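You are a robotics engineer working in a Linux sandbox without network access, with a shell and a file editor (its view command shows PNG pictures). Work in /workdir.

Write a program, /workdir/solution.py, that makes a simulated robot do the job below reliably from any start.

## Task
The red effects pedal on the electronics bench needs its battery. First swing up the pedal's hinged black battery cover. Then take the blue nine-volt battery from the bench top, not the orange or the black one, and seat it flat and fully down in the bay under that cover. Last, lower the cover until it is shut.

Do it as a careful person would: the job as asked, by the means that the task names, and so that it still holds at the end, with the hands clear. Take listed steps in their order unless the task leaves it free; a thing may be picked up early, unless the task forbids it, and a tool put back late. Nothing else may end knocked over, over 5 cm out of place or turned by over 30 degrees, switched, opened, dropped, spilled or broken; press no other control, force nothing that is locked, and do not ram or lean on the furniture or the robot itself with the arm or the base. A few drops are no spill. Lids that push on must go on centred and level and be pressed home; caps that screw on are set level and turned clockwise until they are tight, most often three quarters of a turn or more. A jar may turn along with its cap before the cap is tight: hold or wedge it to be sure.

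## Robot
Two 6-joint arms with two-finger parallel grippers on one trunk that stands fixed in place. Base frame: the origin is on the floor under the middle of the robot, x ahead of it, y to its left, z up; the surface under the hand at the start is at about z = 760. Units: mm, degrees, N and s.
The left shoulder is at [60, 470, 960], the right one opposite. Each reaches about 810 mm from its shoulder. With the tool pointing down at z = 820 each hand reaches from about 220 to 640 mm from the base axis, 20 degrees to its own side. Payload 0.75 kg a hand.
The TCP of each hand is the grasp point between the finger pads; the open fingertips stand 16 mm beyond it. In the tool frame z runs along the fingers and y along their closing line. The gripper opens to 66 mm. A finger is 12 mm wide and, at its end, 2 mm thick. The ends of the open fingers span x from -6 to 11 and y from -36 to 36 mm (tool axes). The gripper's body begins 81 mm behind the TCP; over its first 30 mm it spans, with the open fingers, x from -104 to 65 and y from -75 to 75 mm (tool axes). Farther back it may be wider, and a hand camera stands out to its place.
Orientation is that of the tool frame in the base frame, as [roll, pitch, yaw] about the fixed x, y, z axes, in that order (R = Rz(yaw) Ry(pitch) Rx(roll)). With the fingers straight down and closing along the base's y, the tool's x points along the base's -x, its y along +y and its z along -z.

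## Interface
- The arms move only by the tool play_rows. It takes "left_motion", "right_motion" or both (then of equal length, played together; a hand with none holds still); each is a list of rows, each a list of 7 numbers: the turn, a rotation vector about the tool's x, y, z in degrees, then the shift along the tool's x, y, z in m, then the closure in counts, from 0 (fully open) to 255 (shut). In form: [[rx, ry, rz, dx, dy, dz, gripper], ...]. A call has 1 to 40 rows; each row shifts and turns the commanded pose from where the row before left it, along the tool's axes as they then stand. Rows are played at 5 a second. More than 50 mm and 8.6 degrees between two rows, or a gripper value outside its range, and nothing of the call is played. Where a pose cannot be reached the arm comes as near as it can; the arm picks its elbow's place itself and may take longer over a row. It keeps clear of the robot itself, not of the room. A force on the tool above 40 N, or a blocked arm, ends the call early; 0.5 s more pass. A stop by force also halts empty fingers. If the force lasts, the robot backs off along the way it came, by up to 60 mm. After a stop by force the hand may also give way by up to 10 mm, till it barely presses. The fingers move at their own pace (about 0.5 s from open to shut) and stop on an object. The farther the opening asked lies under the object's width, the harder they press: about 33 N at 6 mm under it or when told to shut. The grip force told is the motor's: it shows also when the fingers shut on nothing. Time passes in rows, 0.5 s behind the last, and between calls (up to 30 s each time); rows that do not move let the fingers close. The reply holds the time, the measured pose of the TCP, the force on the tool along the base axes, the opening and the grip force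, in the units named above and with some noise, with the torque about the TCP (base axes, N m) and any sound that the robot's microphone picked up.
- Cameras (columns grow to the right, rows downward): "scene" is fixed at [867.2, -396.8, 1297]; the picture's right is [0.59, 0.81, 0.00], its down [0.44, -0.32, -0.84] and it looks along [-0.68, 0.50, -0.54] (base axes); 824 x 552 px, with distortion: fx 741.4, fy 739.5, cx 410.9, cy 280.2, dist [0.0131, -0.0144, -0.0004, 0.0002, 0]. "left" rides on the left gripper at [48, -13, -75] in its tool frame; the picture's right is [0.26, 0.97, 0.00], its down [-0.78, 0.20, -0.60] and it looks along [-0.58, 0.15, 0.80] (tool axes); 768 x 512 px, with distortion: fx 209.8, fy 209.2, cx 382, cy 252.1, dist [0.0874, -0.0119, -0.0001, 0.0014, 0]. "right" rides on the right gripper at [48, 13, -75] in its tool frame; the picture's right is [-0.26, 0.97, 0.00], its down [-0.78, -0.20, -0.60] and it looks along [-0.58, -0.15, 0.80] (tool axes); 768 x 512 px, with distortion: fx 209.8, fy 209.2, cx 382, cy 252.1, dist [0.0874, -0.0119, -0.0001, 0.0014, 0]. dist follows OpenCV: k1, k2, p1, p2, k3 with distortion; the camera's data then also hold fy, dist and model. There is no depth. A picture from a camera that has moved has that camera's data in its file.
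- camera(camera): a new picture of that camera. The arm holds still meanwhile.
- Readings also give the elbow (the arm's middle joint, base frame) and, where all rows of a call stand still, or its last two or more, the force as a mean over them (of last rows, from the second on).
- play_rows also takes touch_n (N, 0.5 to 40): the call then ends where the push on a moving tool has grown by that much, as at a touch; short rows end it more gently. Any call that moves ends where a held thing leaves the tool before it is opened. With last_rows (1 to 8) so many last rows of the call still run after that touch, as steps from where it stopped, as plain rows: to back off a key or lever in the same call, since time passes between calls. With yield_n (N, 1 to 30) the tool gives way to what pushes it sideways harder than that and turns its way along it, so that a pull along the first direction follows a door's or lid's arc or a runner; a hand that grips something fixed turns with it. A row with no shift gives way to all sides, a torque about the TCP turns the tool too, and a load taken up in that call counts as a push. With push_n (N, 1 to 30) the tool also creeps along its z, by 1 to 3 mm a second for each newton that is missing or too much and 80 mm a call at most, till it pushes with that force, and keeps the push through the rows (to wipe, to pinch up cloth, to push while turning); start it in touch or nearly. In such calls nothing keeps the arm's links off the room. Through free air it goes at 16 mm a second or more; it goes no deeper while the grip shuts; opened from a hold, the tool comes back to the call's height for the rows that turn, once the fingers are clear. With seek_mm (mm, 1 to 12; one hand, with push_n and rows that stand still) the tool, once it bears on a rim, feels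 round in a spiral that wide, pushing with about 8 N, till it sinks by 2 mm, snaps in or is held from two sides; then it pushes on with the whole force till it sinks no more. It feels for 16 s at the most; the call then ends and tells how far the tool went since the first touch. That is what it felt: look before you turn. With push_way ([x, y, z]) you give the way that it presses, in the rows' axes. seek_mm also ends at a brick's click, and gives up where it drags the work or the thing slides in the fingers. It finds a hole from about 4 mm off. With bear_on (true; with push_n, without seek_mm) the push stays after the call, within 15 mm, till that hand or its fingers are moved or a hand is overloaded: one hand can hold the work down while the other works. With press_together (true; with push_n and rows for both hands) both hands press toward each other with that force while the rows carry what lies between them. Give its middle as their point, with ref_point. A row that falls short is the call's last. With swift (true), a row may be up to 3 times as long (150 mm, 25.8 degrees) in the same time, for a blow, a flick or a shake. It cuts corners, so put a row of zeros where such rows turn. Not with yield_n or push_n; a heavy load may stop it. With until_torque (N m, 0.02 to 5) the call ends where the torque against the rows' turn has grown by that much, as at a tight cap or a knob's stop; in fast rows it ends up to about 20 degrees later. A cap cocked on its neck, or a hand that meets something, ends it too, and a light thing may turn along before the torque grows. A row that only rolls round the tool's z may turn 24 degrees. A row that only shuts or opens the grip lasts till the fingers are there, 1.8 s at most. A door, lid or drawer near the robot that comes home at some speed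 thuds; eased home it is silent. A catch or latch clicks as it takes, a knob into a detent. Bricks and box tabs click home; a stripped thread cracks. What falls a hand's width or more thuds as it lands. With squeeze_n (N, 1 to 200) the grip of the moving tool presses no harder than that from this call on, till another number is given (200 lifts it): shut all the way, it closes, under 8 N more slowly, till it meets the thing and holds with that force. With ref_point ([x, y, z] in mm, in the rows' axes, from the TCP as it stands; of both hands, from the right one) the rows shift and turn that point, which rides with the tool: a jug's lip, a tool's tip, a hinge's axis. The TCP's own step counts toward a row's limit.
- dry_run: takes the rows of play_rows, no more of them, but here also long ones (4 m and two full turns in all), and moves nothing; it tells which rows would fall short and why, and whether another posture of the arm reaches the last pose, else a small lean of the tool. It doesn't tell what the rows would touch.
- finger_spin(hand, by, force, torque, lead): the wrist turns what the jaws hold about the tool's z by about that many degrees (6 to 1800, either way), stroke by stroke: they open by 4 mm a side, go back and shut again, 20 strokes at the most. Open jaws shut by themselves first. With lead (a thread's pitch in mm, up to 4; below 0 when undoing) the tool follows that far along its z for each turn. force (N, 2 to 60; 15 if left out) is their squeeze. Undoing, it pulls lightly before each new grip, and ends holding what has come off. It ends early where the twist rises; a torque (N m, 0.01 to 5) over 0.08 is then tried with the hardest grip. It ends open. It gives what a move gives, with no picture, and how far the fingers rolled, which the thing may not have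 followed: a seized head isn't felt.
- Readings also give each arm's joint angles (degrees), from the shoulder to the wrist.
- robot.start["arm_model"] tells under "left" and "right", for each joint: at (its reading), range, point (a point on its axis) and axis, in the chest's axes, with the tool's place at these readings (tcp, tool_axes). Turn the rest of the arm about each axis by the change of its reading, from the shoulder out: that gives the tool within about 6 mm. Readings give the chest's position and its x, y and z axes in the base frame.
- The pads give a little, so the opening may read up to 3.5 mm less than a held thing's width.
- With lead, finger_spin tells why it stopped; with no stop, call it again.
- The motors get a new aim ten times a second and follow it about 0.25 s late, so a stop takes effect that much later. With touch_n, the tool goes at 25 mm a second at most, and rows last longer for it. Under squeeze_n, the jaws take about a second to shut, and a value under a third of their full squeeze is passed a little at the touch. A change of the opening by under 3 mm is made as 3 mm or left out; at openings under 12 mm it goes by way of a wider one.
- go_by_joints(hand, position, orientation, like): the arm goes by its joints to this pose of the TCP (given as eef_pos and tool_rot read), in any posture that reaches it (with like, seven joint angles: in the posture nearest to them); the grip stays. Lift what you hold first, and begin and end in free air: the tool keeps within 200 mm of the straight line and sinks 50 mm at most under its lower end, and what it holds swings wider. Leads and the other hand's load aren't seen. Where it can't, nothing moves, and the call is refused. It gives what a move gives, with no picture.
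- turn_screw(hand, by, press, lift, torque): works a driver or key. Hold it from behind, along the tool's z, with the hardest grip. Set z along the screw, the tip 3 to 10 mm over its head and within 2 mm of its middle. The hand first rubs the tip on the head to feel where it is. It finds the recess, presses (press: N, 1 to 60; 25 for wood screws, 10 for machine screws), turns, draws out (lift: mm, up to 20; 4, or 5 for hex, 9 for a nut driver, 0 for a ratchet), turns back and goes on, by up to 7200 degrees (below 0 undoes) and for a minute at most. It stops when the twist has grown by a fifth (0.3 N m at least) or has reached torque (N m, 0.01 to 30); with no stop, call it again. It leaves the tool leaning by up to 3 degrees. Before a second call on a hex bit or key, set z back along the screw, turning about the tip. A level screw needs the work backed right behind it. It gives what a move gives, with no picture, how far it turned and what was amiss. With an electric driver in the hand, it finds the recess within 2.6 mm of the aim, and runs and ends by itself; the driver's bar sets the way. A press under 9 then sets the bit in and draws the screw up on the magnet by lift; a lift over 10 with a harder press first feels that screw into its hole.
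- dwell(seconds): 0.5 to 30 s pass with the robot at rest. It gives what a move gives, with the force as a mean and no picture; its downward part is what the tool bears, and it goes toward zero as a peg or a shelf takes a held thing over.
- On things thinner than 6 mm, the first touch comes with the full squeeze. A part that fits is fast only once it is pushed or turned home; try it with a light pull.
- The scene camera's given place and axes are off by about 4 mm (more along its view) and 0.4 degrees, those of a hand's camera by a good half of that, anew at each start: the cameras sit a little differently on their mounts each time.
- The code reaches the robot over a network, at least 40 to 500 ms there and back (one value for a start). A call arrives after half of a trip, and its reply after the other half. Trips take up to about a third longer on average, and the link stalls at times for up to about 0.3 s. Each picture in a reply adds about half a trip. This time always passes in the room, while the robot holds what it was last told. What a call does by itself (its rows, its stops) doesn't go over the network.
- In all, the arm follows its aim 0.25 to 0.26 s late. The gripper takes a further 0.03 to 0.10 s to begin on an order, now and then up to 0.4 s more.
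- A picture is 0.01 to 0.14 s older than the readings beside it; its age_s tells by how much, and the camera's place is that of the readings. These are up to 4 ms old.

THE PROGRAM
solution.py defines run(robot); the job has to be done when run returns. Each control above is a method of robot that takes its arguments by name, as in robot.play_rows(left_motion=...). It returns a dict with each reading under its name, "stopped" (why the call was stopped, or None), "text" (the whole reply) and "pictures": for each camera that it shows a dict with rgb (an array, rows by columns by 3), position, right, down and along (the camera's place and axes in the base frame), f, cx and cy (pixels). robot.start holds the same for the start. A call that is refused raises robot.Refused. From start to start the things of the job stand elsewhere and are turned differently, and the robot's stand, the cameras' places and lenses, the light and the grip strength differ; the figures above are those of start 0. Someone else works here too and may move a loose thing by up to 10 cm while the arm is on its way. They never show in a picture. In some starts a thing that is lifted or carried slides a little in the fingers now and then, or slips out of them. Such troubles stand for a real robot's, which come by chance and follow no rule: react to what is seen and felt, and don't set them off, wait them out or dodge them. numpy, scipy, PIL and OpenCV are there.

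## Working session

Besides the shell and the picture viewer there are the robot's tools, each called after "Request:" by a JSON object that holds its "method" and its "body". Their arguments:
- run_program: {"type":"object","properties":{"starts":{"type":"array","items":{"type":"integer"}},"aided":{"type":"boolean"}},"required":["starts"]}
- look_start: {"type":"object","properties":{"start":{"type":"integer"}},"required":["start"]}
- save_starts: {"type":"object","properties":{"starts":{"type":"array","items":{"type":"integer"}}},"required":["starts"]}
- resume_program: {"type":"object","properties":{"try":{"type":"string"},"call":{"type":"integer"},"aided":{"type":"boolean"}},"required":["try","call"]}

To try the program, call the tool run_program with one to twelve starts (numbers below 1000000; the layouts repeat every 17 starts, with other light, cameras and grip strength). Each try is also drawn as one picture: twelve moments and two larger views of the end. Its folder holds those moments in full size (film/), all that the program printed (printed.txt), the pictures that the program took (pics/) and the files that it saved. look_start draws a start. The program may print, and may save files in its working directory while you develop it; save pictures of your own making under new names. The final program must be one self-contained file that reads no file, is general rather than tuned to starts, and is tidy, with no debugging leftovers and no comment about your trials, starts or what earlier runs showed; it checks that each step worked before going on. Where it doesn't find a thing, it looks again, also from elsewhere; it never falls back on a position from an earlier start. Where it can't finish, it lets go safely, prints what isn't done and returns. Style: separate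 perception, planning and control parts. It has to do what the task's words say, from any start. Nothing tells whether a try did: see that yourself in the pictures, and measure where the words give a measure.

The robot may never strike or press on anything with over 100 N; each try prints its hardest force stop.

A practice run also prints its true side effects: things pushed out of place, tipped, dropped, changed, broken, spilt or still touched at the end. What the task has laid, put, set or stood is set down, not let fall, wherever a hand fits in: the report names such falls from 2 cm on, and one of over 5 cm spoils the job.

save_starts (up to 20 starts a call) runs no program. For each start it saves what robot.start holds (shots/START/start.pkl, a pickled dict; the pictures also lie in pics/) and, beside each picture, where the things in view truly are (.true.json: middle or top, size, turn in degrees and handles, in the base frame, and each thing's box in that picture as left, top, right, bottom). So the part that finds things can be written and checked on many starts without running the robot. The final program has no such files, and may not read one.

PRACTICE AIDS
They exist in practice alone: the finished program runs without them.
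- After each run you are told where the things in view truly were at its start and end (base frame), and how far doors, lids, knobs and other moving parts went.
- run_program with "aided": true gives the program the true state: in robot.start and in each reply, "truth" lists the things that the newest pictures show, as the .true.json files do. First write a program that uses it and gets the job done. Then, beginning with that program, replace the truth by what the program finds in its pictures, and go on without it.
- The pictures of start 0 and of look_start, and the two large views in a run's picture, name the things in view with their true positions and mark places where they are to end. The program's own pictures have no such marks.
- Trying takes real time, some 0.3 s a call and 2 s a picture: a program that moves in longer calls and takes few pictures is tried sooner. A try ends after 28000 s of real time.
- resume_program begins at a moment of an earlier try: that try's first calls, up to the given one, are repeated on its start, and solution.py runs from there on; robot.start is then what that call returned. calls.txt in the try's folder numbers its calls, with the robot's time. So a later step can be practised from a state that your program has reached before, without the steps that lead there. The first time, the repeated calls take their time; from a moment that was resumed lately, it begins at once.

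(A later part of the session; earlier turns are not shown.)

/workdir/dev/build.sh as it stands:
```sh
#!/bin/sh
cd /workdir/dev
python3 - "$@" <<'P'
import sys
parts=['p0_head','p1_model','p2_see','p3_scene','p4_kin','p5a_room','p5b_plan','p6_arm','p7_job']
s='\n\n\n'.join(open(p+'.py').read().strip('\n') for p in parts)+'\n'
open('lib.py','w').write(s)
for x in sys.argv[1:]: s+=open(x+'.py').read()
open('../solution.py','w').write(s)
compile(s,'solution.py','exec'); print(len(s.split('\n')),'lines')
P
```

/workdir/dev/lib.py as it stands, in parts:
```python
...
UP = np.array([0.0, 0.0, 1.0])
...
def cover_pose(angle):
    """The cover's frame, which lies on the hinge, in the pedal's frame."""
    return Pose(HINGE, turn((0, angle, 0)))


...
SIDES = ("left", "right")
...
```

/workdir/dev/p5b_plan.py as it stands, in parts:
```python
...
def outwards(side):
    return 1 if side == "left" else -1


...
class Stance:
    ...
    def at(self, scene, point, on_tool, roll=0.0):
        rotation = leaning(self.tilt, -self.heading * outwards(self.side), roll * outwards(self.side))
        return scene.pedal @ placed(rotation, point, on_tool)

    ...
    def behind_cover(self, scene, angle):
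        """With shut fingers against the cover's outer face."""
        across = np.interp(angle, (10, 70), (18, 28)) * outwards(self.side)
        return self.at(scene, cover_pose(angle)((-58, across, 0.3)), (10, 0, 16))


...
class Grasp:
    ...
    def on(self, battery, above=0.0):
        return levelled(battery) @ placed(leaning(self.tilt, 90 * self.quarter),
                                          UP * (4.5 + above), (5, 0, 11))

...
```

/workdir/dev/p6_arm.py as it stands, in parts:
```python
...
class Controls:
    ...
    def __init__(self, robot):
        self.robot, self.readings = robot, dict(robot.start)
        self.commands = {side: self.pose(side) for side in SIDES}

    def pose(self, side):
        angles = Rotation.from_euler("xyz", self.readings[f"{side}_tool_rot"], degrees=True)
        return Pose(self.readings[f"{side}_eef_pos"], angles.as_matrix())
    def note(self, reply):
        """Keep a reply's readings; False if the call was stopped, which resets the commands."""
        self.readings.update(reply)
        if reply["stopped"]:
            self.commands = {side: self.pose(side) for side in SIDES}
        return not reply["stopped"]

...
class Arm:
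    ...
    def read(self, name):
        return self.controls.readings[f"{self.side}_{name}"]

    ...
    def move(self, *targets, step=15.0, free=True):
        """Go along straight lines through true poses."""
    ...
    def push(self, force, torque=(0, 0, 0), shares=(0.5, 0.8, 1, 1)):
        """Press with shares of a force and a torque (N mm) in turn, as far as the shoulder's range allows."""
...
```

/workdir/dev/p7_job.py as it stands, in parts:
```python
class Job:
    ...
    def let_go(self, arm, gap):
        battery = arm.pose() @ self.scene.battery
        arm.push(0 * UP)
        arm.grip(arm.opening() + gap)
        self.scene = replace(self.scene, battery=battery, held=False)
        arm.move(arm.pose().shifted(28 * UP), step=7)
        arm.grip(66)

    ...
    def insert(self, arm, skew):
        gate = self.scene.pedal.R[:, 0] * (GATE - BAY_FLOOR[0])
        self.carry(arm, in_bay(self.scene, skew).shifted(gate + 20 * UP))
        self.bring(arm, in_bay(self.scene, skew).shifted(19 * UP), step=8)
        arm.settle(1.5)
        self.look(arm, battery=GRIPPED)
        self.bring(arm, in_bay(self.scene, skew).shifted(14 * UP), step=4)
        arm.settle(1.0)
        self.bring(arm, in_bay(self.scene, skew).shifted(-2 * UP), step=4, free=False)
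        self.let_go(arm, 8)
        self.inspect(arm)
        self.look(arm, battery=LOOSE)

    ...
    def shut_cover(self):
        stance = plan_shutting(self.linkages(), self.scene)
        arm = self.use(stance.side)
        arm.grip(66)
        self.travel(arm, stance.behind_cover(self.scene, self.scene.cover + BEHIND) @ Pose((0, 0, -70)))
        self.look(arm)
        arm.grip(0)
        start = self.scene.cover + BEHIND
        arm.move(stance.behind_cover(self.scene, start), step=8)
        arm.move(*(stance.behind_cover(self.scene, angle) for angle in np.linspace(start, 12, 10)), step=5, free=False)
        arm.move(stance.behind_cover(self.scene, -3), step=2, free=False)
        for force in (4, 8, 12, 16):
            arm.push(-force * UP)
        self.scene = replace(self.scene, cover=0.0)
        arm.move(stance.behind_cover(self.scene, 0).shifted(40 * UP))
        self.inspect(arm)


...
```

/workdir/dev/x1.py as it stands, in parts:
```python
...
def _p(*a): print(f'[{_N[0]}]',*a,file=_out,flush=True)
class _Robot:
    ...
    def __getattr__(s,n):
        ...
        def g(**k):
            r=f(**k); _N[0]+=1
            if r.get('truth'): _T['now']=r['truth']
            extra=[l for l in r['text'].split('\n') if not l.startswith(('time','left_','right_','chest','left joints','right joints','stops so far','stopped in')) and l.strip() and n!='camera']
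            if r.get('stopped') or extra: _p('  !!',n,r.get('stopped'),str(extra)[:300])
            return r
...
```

```bash
cd /workdir; cut -c1-260 runs/022_start13/trace.txt; cat runs/022_start13/printed.txt
```

```text
[0] == lift_cover t 0.0
[1]  go r 6 at [ 298.7 -271.5  243.9] miss [ 1.3  1.5 -3.9 -0.5  0.7  0.1] 
[2]  go l 9 at [433.3 -60.2 127.8] miss [-1.3  1.4 -2.8  0.   0.1 -0.1] 
[4]  LOOK l ped 0.97/127 cov 1.00/92 bat 0.30/18 err [ 1.6 -0.1 -0.5 -0.8 -1.3 -0.5] P [568.  -56.7] -0.4 cover 0.5 B [-116.7   76.9    8.5] -31 0 || P [570.0, -50.0] 0.0 0 cover -0.0 B [-116.   76.    8.] -29 0
[6]  go l 52 at [501.6   2.5  74.5] miss [ 0.6 -2.3  3.6 -0.5 -0.5 -0.4] 
[8]  LOOK l ped 0.83/109 cov 0.93/71 bat 0.48/15 err [-0.2  0.2  0.3 -0.2 -0.5 -0.1] P [568.6 -59.9] -0.7 cover 0.2 B [-116.7   76.9    8.5] -31 0 || P [570.0, -50.0] 0.0 0 cover -0.0 B [-116.   76.    8.] -29 0
[9]  go l 7 at [508.1 -20.5  56.2] miss [ 2.  -1.7 -0.1 -0.3 -0.1 -0.4] 
[10]  settle l 1 True [-0.1 -0.4  0.6 -0.7  0.7 -1.5]
[12]  LOOK l ped 0.70/93 cov 0.93/71 bat 0.88/21 err [ 0.  -0.1  0.  -0.2 -0.2 -0.1] P [569.  -59.2] -1.2 cover -0.2 B [-116.3   77.6    8.5] -29 0 || P [570.0, -50.0] 0.0 0 cover -0.0 B [-116.   76.    8.] -29 0
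[13]  go l 4 at [515.5 -34.7  48.3] miss [-0.3  0.5 -0.3 -0.2 -0.2  0.1] 
[13]  settle l 0 True [-0.3  0.5 -0.3 -0.2 -0.2  0.1]
[13] == pry left Stance(side='left', tilt=60, heading=70) t 36.4
[14]  go l 5 at [515.9 -32.3  48.9] miss [-0.4 -0.1 -0.4 -0.3  1.3  0.7] touch
[15]  push l [ -0.  -0. -14.] at [515.8 -31.3  48.8] F [-5.3, 2.7, 19.5] lead [ 0.1  3.2  1.4 -0.6 -0.5  1.6] q2 54.9 open 66.1 other z [244.8]
[16]  push l [ -0.  -0. -16.] at [515.2 -30.4  48.7] F [13.2, -12.1, 4.1] lead [ 0.   1.5  0.4 -1.2 -0.2  2.4] q2 54.8 open 66.1 other z [245.0]
[17]  push l [ -0.   -0.  -24.8] at [515.  -30.   48.9] F [10.0, -7.5, 10.6] lead [ 0.   2.2  1.2 -0.1 -0.3  2.7] q2 54.7 open 66.1 other z [245.1]
[18]   !! play_rows stopped in row 4 (left hand): the force on the tool passed its limit at 40 N (the readings are from after the stop); the commanded pose is now the measured one []
[18]  push l [ -0.  -0. -26.] at [515.1 -30.   50.6] F [1.8, -1.1, -0.1] lead [ 0. -0.  0.  0. -0. -0.] q2 54.6 open 66.1 other z [245.1]
[19]  push l [ -0.  -0. -26.] at [515.6 -28.8  52.8] F [7.0, -4.7, 11.0] lead [ 0.2  2.6  0.9 -0.8 -0.5  1.8] q2 54.3 open 66.1 other z [245.1]
[20]  push l [ -0.  -0. -26.] at [516.  -28.5  54.7] F [1.5, -0.7, 14.1] lead [ 0.1  2.4  1.1 -1.  -0.7  1.9] q2 54.2 open 66.1 other z [245.1]
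[21]  push l [0. 0. 0.] at [516.3 -28.2  54.3] F [9.7, -8.1, -5.0] lead [ 0.  -0.6  0.2 -0.  -0.1  0.7] q2 54.3 open 66.1 other z [245.1]
[21] == swing_up left Stance(side='left', tilt=60, heading=70) 30 t 53.5
[22]  go l 17 at [522.7 -28.6  78.9] miss [ 0.8 -1.5  2.1 -0.4 -0.   0.1] touch
[24]  LOOK l ped 0.70/155 cov 0.85/62 bat 0.00/0 err [ 0.  -0.  -0.  -0.1  0.  -0.1] P [568.7 -59.2] -0.6 cover 29.9 B [-116.3   77.6    8.5] -29 0 || P [570.0, -50.0] 1.0 0 cover 30.2 B [-114.7   78.     8. ] -30 0
[24] == swing_up left Stance(side='left', tilt=60, heading=70) 80 t 59.7
[25]  go l 23 at [567.5 -26.8 115. ] miss [ 0.9 -1.  -3.   0.2  0.3  0.1] touch
[27]  LOOK l ped 0.74/109 cov 0.65/42 bat 0.00/0 err [ 0.   0.  -0.   0.1 -0.  -0.1] P [569.  -59.3] -0.7 cover 79.3 B [-116.3   77.6    8.5] -29 0 || P [570.0, -50.0] 1.0 0 cover 80.5 B [-114.7   78.     8. ] -30 0
[27]  LOOK l ped 0.73/108 cov 0.71/46 bat 0.00/0 err [-0.   0.  -0.   0.1 -0.  -0. ] P [569.1 -59.5] -0.5 cover 79.6 B [-116.3   77.6    8.5] -29 0 || P [570.0, -50.0] 1.0 0 cover 80.5 B [-114.7   78.     8. ] -30 0
[27] == swing_up left Stance(side='left', tilt=60, heading=70) 95.0 t 69.4
[28]  go l 6 at [584.8 -27.5 116.5] miss [ 2.  -0.7 -2.2 -0.   0.3  0.3] touch
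[30]  LOOK l ped 0.75/76 cov 0.71/50 bat 0.00/0 err [-0.  -0.   0.  -0.1  0.  -0. ] P [569.3 -59.7] -0.6 cover 94.1 B [-116.3   77.6    8.5] -29 0 || P [570.0, -50.0] 1.0 0 cover 95.0 B [-114.7   78.     8. ] -30 0
[30]  LOOK l ped 0.77/78 cov 0.73/51 bat 0.00/0 err [ 0. -0. -0. -0. -0. -0.] P [569.4 -59.7] -0.7 cover 93.9 B [-116.3   77.6    8.5] -29 0 || P [570.0, -50.0] 1.0 0 cover 95.0 B [-114.7   78.     8. ] -30 0
[31]  go l 1 at [580.5 -26.4 109.7] miss [ 1.4 -2.   4.9 -0.3 -0.   0.2] 
[32]  go l 4 at [566.6  13.1 132.9] miss [-0.4  1.3  2.  -0.2  0.1  0.1] 
[34]  go l 42 at [434.9 -57.6 131.6] miss [-0.6 -0.5 -6.6  0.1  0.9 -0.4] 
[36]  LOOK l ped 0.89/237 cov 0.99/110 bat 1.00/64 err [-0.  -0.  -0.   0.4  0.1 -0.1] P [568.2 -58.5] -0.8 cover 95.1 B [-115.7   76.6    8.5] -29 0 || P [570.0, -50.0] 1.0 0 cover 95.3 B [-114.7   78.     8. ] -30 0
[36] == pick Grasp(side='right', quarter=1, tilt=25) t 95.3
[37]  go l 14 at [296.9 270.9 244.2] miss [ 3.1 -0.9 -4.2  1.1  0.8  0.2] 
[38]  go r 14 at [453.   18.4  80.1] miss [ 0.5  1.3 10.   1.  -0.4 -0. ] 
[40]  LOOK r ped 0.74/184 cov 1.00/5 bat 1.00/64 err [-1.8 -0.  -0.2  1.9  4.9 -1.7] P [564.7 -59.1] -1.5 cover 94.8 B [-115.5   77.     8.5] -29 0 || P [570.0, -50.0] 1.0 0 cover 95.3 B [-114.7   78.     8. ] -30 0
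[41]  grip r 59 59.1
[42]  go r 3 at [450.7  18.5  45.1] miss [ 0.4  2.1  5.9  0.7 -0.2 -0. ] 
[50]  settle r 8 True [-0.2  1.1 -0.8  0.7 -0.2 -0.1]
[52]  LOOK r ped 0.84/141 cov 0.00/0 bat 1.00/64 err [ 0.  -0.1 -0.1  0.4  0.4  0. ] P [563.3 -60.4] -1.8 cover 95.1 B [-115.9   77.3    8.5] -30 0 || P [570.0, -50.0] 1.0 0 cover 95.3 B [-114.7   78.     8. ] -30 0
[52]  LOOK r ped 0.85/144 cov 0.00/0 bat 0.98/63 err [-0.  -0.  -0.   0.1  0.3  0. ] P [562.7 -60.8] -1.8 cover 95.1 B [-116.    77.4    8.5] -30 0 || P [570.0, -50.0] 1.0 0 cover 95.3 B [-114.7   78.     8. ] -30 0
[53]  go r 6 at [449.9  19.   24.3] miss [-0.8  1.   0.8  0.1  0.  -0. ] 
[53]  settle r 0 True [-0.8  1.   0.8  0.1  0.  -0. ]
[54]  grip r 0 44.2
[54] == insert right -0.0 t 129.8
[55]  go r 28 at [441.4 -56.9  63.4] miss [ 0.6 -1.2 -1.5 -0.1 -0.1  0.2] 
[57]  LOOK r ped 0.79/100 cov 0.90/85 bat 0.88/52 err [ 0.   0.  -0.  -0.1  0.1 -0.1] P [561.7 -61.8] -1.4 cover 95.9 B [-119.6    1.6   45.7] -90 1 grip [ 6.9 -0.3 16.6] || P [570.0, -50.0] 1.0 0 cover 95.3 B [-121.     3.1   46. ] -90 2
[58]  go r 10 at [516.2 -58.2  63.6] miss [ 1.9 -2.1 -0.1 -0.2 -0.5 -0.3] 
[59]  settle r 1 True [ 0.2 -0.5 -0.2 -0.1 -0.6 -0.2]
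[61]  LOOK r ped 0.76/140 cov 0.82/53 bat 0.98/61 err [-0.   0.   0.1 -0.1  0.1 -0. ] P [561.6 -61.5] -1.5 cover 96.2 B [-43.4  -0.7  45.1] -90 0 grip [ 6.9 -0.2 16.6] || P [570.0, -50.0] 1.0 0 cover 95.3 B [-44.   -0.2  46. ] -90 1
[62]  go r 2 at [519.2 -59.2  58.1] miss [-0.9 -0.7  0.3 -0.4  0.3  0. ] 
[63]  settle r 1 True [-0.5 -0.6  0.3 -0.1  0.1 -0.2]
[64]  go r 4 at [519.2 -60.3  43.9] miss [-1.   0.3 -1.5  0.1  0.2  0.1] touch
[64] == let_go right 8 t 151.8
[65]  push r [0. 0. 0.] at [519.7 -59.5  46.7] F [-9.1, -9.7, -1.2] lead [-0.1 -1.2  0.8  0.  -0.8  0.1] q2 54.1 open 44.2 other z [245.7]
[66]  grip r 52 52.1
[67]  go r 4 at [519.6 -58.8  74.6] miss [ 0.9 -1.1  0.6 -0.  -0.5 -0.1] 
[68]  grip r 66 66.1
[69]  go r 10 at [426.6 -57.2 127.6] miss [ 0.1 -0.7 -2.6 -0.1  0.  -0.1] 
[71]  LOOK r ped 0.85/184 cov 0.88/98 bat 1.00/40 err [ 0.1 -0.1 -0.   0.  -0.1 -0.1] P [562.9 -61.5] -2.3 cover 96.3 B [-41.3   0.3  26. ] -91 0 || P [570.0, -48.0] 0.0 0 cover 95.3 B [-42.   0.  26.] -90 0
[73]  LOOK r ped 0.85/184 cov 0.88/98 bat 1.00/42 err [-0. -0. -0.  0.  0.  0.] P [562.9 -61.4] -2.3 cover 96.4 B [-43.    0.4  27.3] -90 1 || P [570.0, -48.0] 0.0 0 cover 95.3 B [-42.   0.  26.] -90 0
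[73] == shut_cover t 166.9
[74]  go r 39 at [ 568.1 -142.4  157.9] miss [ 0.7 -0.3  2.4  0.3 -0.   0.2] 
[76]  LOOK r ped 0.85/200 cov 0.82/64 bat 0.63/34 err [-0.2  0.1  0.3 -0.9  0.1  0.1] P [562.8 -58.1] -1.7 cover 95.4 B [-32.7   0.1  27.3] -91 1 || P [570.0, -48.0] 0.0 0 cover 95.3 B [-42.   0.  26.] -90 0
[77]  grip r 0 0.0
[78]  go r 9 at [580.7 -91.8 109.7] miss [-2.   1.   1.6  0.6 -0.1  0.6] 
[79]  go r 28 at [491.2 -81.4  74.2] miss [ 1.5  2.8 -0.4  0.4 -0.2  0.1] touch
[80]  go r 8 at [494.5 -78.7  65.4] miss [-3.   0.4 -6.7 -0.4  0.6  0.5] touch
[81]  push r [-0. -0. -4.] at [494.1 -79.2  65. ] F [4.2, 3.3, 2.8] lead [-0.1 -0.1  1.  -0.1 -0.3 -0.7] q2 40.3 open 0.0 other z [247.0]
[82]  push r [-0. -0. -8.] at [493.3 -79.9  64.3] F [7.0, 7.6, 8.6] lead [-0.2  1.1  1.  -1.2  0.   0.2] q2 40.1 open 0.0 other z [247.0]
[83]  push r [ -0.  -0. -12.] at [492.9 -80.1  64.1] F [11.0, 7.5, 10.9] lead [-0.2  1.7  1.4 -1.  -0.  -0.1] q2 40.0 open 0.0 other z [247.1]
[84]  push r [ -0.  -0. -16.] at [493.  -81.   63.5] F [6.5, 5.0, 15.2] lead [-0.1  2.2  1.7 -1.2 -0.1 -0.4] q2 39.9 open 0.0 other z [247.1]
[85]  go r 3 at [490.  -80.4 102.2] miss [ 1.4  2.2 -0.5  0.1  0.   0.4] 
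[87]  go r 41 at [427.8 -57.  125.2] miss [ 0.1  2.8 -0.2  0.5 -0.2  0.3] 
[88]  grip r 66 65.8
[90]  LOOK r ped 0.98/173 cov 1.00/82 bat 0.00/0 err [ 0.2 -0.1 -0.2  0.1 -0.6 -0. ] P [564.6 -60.2] -1.5 cover 2.7 B [-32.7   0.1  27.3] -91 1 || P [569.0, -49.0] 0.0 0 cover 3.1 B [-42.   1.  26.] -90 0
[91]  go r 14 at [ 298.5 -269.   245.6] miss [ 1.5 -1.  -5.6 -0.7  0.7 -0.3] 
```

View /workdir/runs/022_start13/film.png

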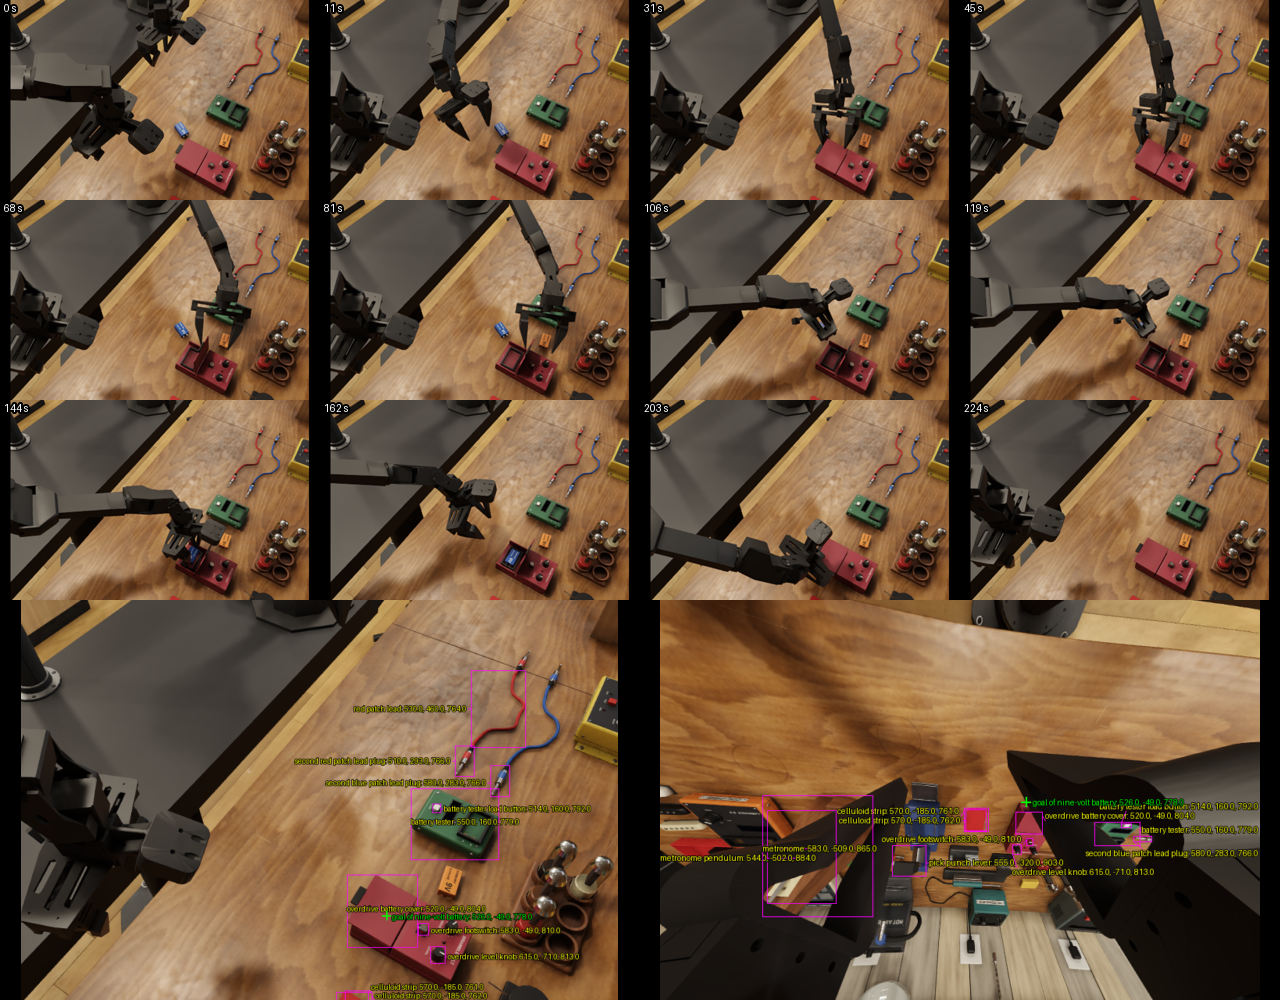

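```bash
cd /workdir; cut -c1-260 runs/022_start5/trace.txt; cat runs/022_start5/printed.txt
```

```text
[0] == lift_cover t 0.0
[1]  go r 10 at [ 299.  -271.   243.8] miss [ 1.   1.  -3.8 -0.6  0.4  0.1] 
[2]  go l 10 at [439.6  -1.3 125.9] miss [-0.4 -1.1 -0.9 -0.2 -0.2 -0.2] 
[4]  LOOK l ped 0.98/151 cov 0.98/92 bat 1.00/64 err [-0.5  0.  -0.5  1.1  0.2 -0.8] P [573.   -2.1] -0.6 cover 0.1 B [-112.6   15.3    8.5] -73 0 || P [570.0, 0.0] 0.0 0 cover -0.0 B [-112.   15.    8.] -73 0
[6]  go l 54 at [506.2  54.2  76.1] miss [ 1.3  0.9  2.  -0.4 -0.3 -0. ] 
[8]  LOOK l ped 0.85/116 cov 0.94/62 bat 0.77/49 err [0.  0.  0.  0.3 0.3 0.5] P [571.9  -1. ] 0.1 cover 0.7 B [-112.7   13.8    8.5] -73 0 || P [570.0, 0.0] 0.0 0 cover -0.0 B [-112.   15.    8.] -73 0
[9]  go l 6 at [513.8  36.6  54.9] miss [-1.  -0.8  1.2 -0.  -0.2 -0.2] 
[10]  settle l 1 True [ 0.4  0.   1.6 -0.3  0.1  0.3]
[12]  LOOK l ped 0.79/108 cov 0.65/46 bat 0.77/47 err [ 0.  0. -0.  0.  0. -0.] P [571.9  -0.8] 0.0 cover 0.8 B [-113.1   13.1    8.5] -72 0 || P [570.0, 0.0] 0.0 0 cover -0.0 B [-112.   15.    8.] -73 0
[12]  LOOK l ped 0.80/109 cov 0.64/46 bat 0.77/47 err [-0.  0. -0.  0.  0. -0.] P [571.9  -0.8] 0.0 cover 0.8 B [-113.1   13.     8.5] -72 0 || P [570.0, 0.0] 0.0 0 cover -0.0 B [-112.   15.    8.] -73 0
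[13]  go l 4 at [517.8  23.2  47.5] miss [-0.2 -0.1  0.6 -0.5 -0.1  0.1] 
[13]  settle l 0 True [-0.2 -0.1  0.6 -0.5 -0.1  0.1]
[13] == pry left Stance(side='left', tilt=60, heading=70) t 31.0
[14]  go l 5 at [518.   24.7  49.4] miss [-0.1  0.1 -0.9 -0.3  1.2  0.6] touch
[15]  push l [ -0.  -0. -14.] at [517.8  25.3  48.8] F [3.1, -4.2, 17.0] lead [-0.   2.8  1.6 -0.4 -0.4  1. ] q2 49.2 open 65.9 other z [244.9]
[16]  push l [ -0.  -0. -16.] at [517.6  25.6  49. ] F [10.4, -8.1, 2.8] lead [-0.   1.2  0.9 -0.5 -0.3  1.6] q2 49.2 open 65.9 other z [245.0]
[17]  push l [ -0.   -0.  -24.8] at [517.3  26.5  49.2] F [-0.6, -1.9, 10.5] lead [ 0.   2.   1.2  0.1 -0.3  2.4] q2 49.1 open 65.9 other z [244.8]
[18]  push l [ -0.  -0. -26.] at [517.6  26.8  51.1] F [10.8, -5.0, 12.5] lead [ 0.1  2.2  1.1 -1.4 -0.8  2. ] q2 49.0 open 65.9 other z [244.9]
[19]  push l [ -0.  -0. -26.] at [517.9  26.7  53.3] F [-3.0, 5.0, 15.6] lead [ 0.1  2.1  1.3 -0.8 -0.9  1.3] q2 48.9 open 65.9 other z [245.0]
[20]  push l [ -0.  -0. -26.] at [517.9  26.6  55.7] F [5.8, -3.7, 12.1] lead [ 0.   2.3  1.2 -0.8 -0.7  1.3] q2 48.7 open 65.9 other z [245.1]
[21]  push l [0. 0. 0.] at [518.2  26.3  56.1] F [4.9, -3.8, -2.2] lead [-0.1 -0.7  0.3 -0.1  0.1 -0.1] q2 48.7 open 65.9 other z [245.2]
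[21] == swing_up left Stance(side='left', tilt=60, heading=70) 30 t 45.0
[22]  go l 19 at [523.4  28.   75.5] miss [ 2.4 -0.6  5.4 -0.3 -0.5  0.2] touch
[24]  LOOK l ped 0.80/196 cov 0.89/56 bat 0.78/29 err [-0.1  0.  -0.  -0.1  0.2 -0.3] P [571.7  -2.5] 1.9 cover 23.7 B [-112.1   21.3    8.5] -75 0 || P [570.0, -1.0] 2.0 0 cover 23.4 B [-111.4   19.9    8. ] -75 0
[24] == swing_up left Stance(side='left', tilt=60, heading=70) 80 t 50.7
[25]  go l 22 at [568.1  29.  109.8] miss [ 1.9 -0.1  2.2  0.1 -0.5  0.6] touch
[27]  LOOK l ped 0.75/132 cov 0.62/37 bat 0.00/0 err [-0.  -0.  -0.1 -0.1  0.  -0.3] P [572.1  -3.3] 2.9 cover 76.8 B [-112.1   21.3    8.5] -75 0 || P [570.0, -3.0] 4.0 0 cover 78.2 B [-110.5   25.8    8. ] -77 0
[27]  LOOK l ped 0.75/132 cov 0.62/37 bat 0.00/0 err [-0.   0.  -0.   0.1 -0.  -0.1] P [572.2  -3.4] 2.9 cover 76.7 B [-112.1   21.3    8.5] -75 0 || P [570.0, -3.0] 4.0 0 cover 78.2 B [-110.5   25.8    8. ] -77 0
[27] == swing_up left Stance(side='left', tilt=60, heading=70) 95.0 t 57.9
[28]  go l 10 at [586.8  28.2 112. ] miss [ 1.3  0.6  2.3  0.1 -0.4  0.3] touch
[30]  LOOK l ped 0.72/84 cov 0.76/50 bat 0.00/0 err [-0.   0.  -0.   0.1  0.  -0. ] P [572.3  -3.7] 3.0 cover 94.5 B [-112.1   21.3    8.5] -75 0 || P [570.0, -3.0] 4.0 0 cover 95.7 B [-110.5   25.8    8. ] -77 0
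[31]  go l 2 at [582.7  28.6 109.1] miss [ 0.8 -0.2  5.5  0.  -0.4  0.5] 
[32]  go l 4 at [566.3  67.4 133.3] miss [-0.   1.2  0.9  0.3 -0.3 -0. ] 
[34]  go l 47 at [435.7 -10.4 127. ] miss [ 1.7 -0.3 -2.  -0.3 -0.1  0.4] 
[36]  LOOK l ped 0.94/248 cov 0.89/99 bat 1.00/64 err [-0.  -0.1 -0.1  0.2 -0.  -0. ] P [571.7  -3.5] 3.3 cover 95.7 B [-111.2   25.6    8.5] -77 0 || P [570.0, -3.0] 4.0 0 cover 96.1 B [-110.5   25.8    8. ] -77 0
[36] == pick Grasp(side='right', quarter=1, tilt=35) t 80.5
[37]  go l 13 at [297.5 271.5 243.4] miss [ 2.5 -1.5 -3.4  1.3  0.7  0.5] 
[38]  go r 14 at [458.3  15.4  84.8] miss [-1.2 -0.4  5.   0.3 -0.6  0. ] 
[40]  LOOK r ped 0.94/226 cov 0.92/84 bat 1.00/64 err [-0.1  0.1 -0.4  0.   0.8 -1.4] P [570.8  -4.7] 4.2 cover 96.1 B [-111.2   25.7    8.4] -77 0 || P [570.0, -3.0] 4.0 0 cover 96.1 B [-110.5   25.8    8. ] -77 0
[41]  grip r 59 59.0
[42]  go r 3 at [455.5  12.5  49.3] miss [ 0.4 -0.2  1.5  0.  -0.   0. ] 
[42]  settle r 0 True [ 0.4 -0.2  1.5  0.  -0.   0. ]
[44]  LOOK r ped 0.81/121 cov 0.97/90 bat 1.00/61 err [ 0.  -0.   0.   0.   0.1 -0.1] P [570.9  -4.9] 4.2 cover 96.5 B [-111.    25.8    8.4] -77 0 || P [570.0, -3.0] 4.0 0 cover 96.1 B [-110.5   25.8    8. ] -77 0
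[45]  go r 5 at [455.8  11.7  23.7] miss [ 0.5  0.2  1.2  0.1 -0.1 -0.1] 
[45]  settle r 0 True [ 0.5  0.2  1.2  0.1 -0.1 -0.1]
[46]  grip r 0 43.8
[46] == insert right -0.0 t 96.8
[47]  go r 12 at [448.4 -14.2  58.5] miss [ 1.2  0.3  3.4  0.2 -0.1 -0.2] 
[49]  LOOK r ped 0.95/57 cov 0.99/102 bat 0.95/55 err [-0.  -0.  -0.1 -0.1  0.   0. ] P [570.2  -5. ] 4.7 cover 97.0 B [-118.2    0.5   44.7] -90 0 grip [ 6.  -0.3 14. ] || P [570.0, -3.0] 4.0 0 cover 96.1 B [-119.3    0.3   44. ] -90 0
[50]  go r 10 at [522.3  -8.5  58.3] miss [ 1.9  0.1  2.1  0.  -0.6 -0.2] 
[51]  settle r 1 True [ 0.4  0.3 -0.4  0.2  0.7  0.6]
[53]  LOOK r ped 0.86/160 cov 0.70/49 bat 0.98/62 err [ 0.   0.1  0.  -0.1 -0.2  0. ] P [570.5  -5.3] 4.6 cover 97.2 B [-43.4   0.8  44.8] -90 0 grip [ 6.  -0.4 14.3] || P [570.0, -3.0] 4.0 0 cover 96.1 B [-44.    1.1  46. ] -90 1
[53]  LOOK r ped 0.86/160 cov 0.70/49 bat 0.97/61 err [ 0.   0.  -0.  -0.1 -0.1  0. ] P [570.8  -5.1] 4.7 cover 97.0 B [-43.4   0.8  44.8] -90 0 grip [ 6.  -0.3 14.3] || P [570.0, -3.0] 4.0 0 cover 96.1 B [-44.    1.1  46. ] -90 1
[54]  go r 2 at [524.7  -7.7  59.1] miss [-0.3 -0.7 -3.5 -0.   0.2  0.1] 
[59]  settle r 5 True [-0.1 -0.8 -0.2 -0.1  0.2 -0.2]
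[60]  go r 5 at [525.   -8.8  41.1] miss [-0.5  0.3 -1.5 -0.2  0.2  0.2] touch
[60] == let_go right 8 t 115.0
[61]  push r [0. 0. 0.] at [525.1  -8.8  41.2] F [-2.8, -3.3, 1.3] lead [-0.  -0.8  0.8 -0.6 -0.5  0.4] q2 59.0 open 43.8 other z [241.7]
[62]  grip r 52 46.1
[63]  go r 4 at [524.8 -10.   61.5] miss [ 0.6  1.4  9.2  0.6 -0.4  0.2] 
[64]  grip r 66 65.9
[65]  go r 9 at [435.6 -17.6 125. ] miss [ 0.6  1.5  0.   0.2  0.3 -0.5] 
[67]  LOOK r ped 0.94/205 cov 0.93/103 bat 1.00/41 err [-0.  0. -0. -0.  0.  0.] P [570.   -5.3] 5.0 cover 96.4 B [-42.6  -0.3  26. ] -91 0 || P [569.0, -4.0] 4.0 0 cover 96.1 B [-43.2  -1.   26. ] -90 0
[69]  LOOK r ped 0.93/203 cov 0.94/104 bat 1.00/41 err [ 0. -0. -0.  0.  0. -0.] P [570.   -5.4] 5.0 cover 96.1 B [-43.2  -0.3  26.4] -90 1 || P [569.0, -4.0] 4.0 0 cover 96.1 B [-43.2  -1.   26. ] -90 0
[69] == shut_cover t 130.8
[70]  go r 11 at [ 297.6 -273.8  243.4] miss [ 2.4  3.8 -3.4 -0.8  0.7  0.1] 
[71]  go l 25 at [568.9  79.3 152.3] miss [ 1.5  2.2  3.1 -0.3 -0.6  0. ] 
[73]  LOOK l ped 0.79/185 cov 0.69/58 bat 0.96/49 err [ 0.   0.   0.  -0.  -0.2 -0.1] P [570.8  -5.6] 4.0 cover 95.7 B [-43.7  -0.6  26.4] -91 1 || P [569.0, -4.0] 4.0 0 cover 96.1 B [-43.2  -1.   26. ] -90 0
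[73]  LOOK l ped 0.79/186 cov 0.72/60 bat 0.96/50 err [ 0.   0.  -0.   0.  -0.1 -0.1] P [571.3  -5.7] 3.8 cover 95.5 B [-43.8  -0.5  26.4] -91 1 || P [569.0, -4.0] 4.0 0 cover 96.1 B [-43.2  -1.   26. ] -90 0
[74]  grip l 0 0.0
[75]  go l 9 at [584.8  30.2 106.4] miss [ 0.9 -1.1  4.3 -0.2 -0.7  0. ] 
[76]  go l 28 at [500.4  13.4  73.4] miss [-0.3  0.2 -0.1 -0.   0.1  0.1] touch
[77]  go l 8 at [500.3  11.9  64.8] miss [-1.4  1.3 -6.6  0.6  0.4 -0.2] touch
[78]  push l [-0. -0. -4.] at [500.1  11.8  64.7] F [4.4, -4.8, 6.0] lead [ 0.   0.6  0.6 -0.8 -0.2  0.3] q2 46.8 open 0.0 other z [243.2]
[79]  push l [-0. -0. -8.] at [500.1  11.9  64.3] F [-2.9, 1.3, 13.1] lead [ 0.   1.7  1.1 -0.7 -0.3  0.1] q2 46.8 open 0.0 other z [243.3]
[80]   !! play_rows None ['heard: click']
[80]  push l [ -0.  -0. -12.] at [499.8  13.1  62.4] F [0.4, 0.0, 14.7] lead [ 0.   2.3  1.2 -0.5 -0.1 -0.6] q2 46.8 open 0.0 other z [243.4]
[81]  push l [ -0.  -0. -16.] at [500.   13.7  62. ] F [6.8, -3.6, 18.4] lead [ 0.   3.   1.5 -1.1 -0.2 -0.6] q2 46.8 open 0.0 other z [243.5]
[82]  go l 3 at [498.3  14.   97.2] miss [ 0.5 -0.8  4.  -0.4  0.   0.3] 
[83]  go l 39 at [436.8 -14.2 124.2] miss [-0.3 -0.6  0.8 -0.1 -0.2  0.5] 
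[84]  grip l 66 65.9
[86]  LOOK l ped 0.98/155 cov 1.00/92 bat 0.00/0 err [-0.  -0.1 -0.1 -0.2  0.   0.1] P [571.7  -6.2] 3.7 cover 0.3 B [-43.8  -0.5  26.4] -91 1 || P [569.0, -4.0] 4.0 0 cover -0.0 B [-43.2  -1.   26. ] -90 0
[87]  go l 13 at [298.7 270.2 244.4] miss [ 1.3 -0.2 -4.4  0.9  0.6  0.1] 
```

```bash
cd /workdir/dev; python3 - <<'E'
s=open('p5b_plan.py').read()
s=s.replace("UP * (4.5 + above), (5, 0, 11))","UP * (6.5 + above), (5, 0, 11))")
s=s.replace('''        across = np.interp(angle, (10, 70), (18, 28)) * outwards(self.side)
        return self.at(scene, cover_pose(angle)((-58, across, 0.3)), (10, 0, 16))''','''        along, across = np.interp(angle, (10, 70), (62, 57)), np.interp(angle, (10, 70), (10, 28))
        return self.at(scene, cover_pose(angle)((-along, across * outwards(self.side), 0.3)), (10, 0, 16))''')
open('p5b_plan.py','w').write(s)
s=open('p6_arm.py').read()
s=s.replace('''        self.commands = {side: self.pose(side) for side in SIDES}

    def pose''','''        self.commands = {side: self.pose(side) for side in SIDES}
        self.clicks = 0

    def pose''')
s=s.replace('''        self.readings.update(reply)
''','''        self.readings.update(reply)
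        self.clicks += "click" in reply["text"]
''')
open('p6_arm.py','w').write(s)
s=open('p7_job.py').read()
s=s.replace("self.let_go(arm, 8)","self.let_go(arm, 4.5)")
s=s.replace('''        arm.move(stance.behind_cover(self.scene, -3), step=2, free=False)
        for force in (4, 8, 12, 16):
            arm.push(-force * UP)
''','''        clicks = self.controls.clicks
        arm.move(stance.behind_cover(self.scene, 0), step=2, free=False)
        for force in (4, 8, 12, 16, 20, 24, 28, 32, 36, 40, 45, 50, 55, 60):
            if self.controls.clicks > clicks:
                break
            arm.push(-force * UP, shares=(0.6, 1, 1, 1, 0.3))
        arm.push(0 * UP)
''')
open('p7_job.py','w').write(s)
s=open('x1.py').read()
s=s.replace("if r.get('stopped') or extra: _p('  !!',n,r.get('stopped'),str(extra)[:300])","if r.get('stopped') or extra: _p('  !!',n,r.get('stopped'),str(extra)[:300],[(k,v) for k,v in r.items() if not k.startswith(('left','right','chest','text','truth','pictures','stopped','time'))])")
open('x1.py','w').write(s)
E
./build.sh x1
```

```text
1511 lines
```

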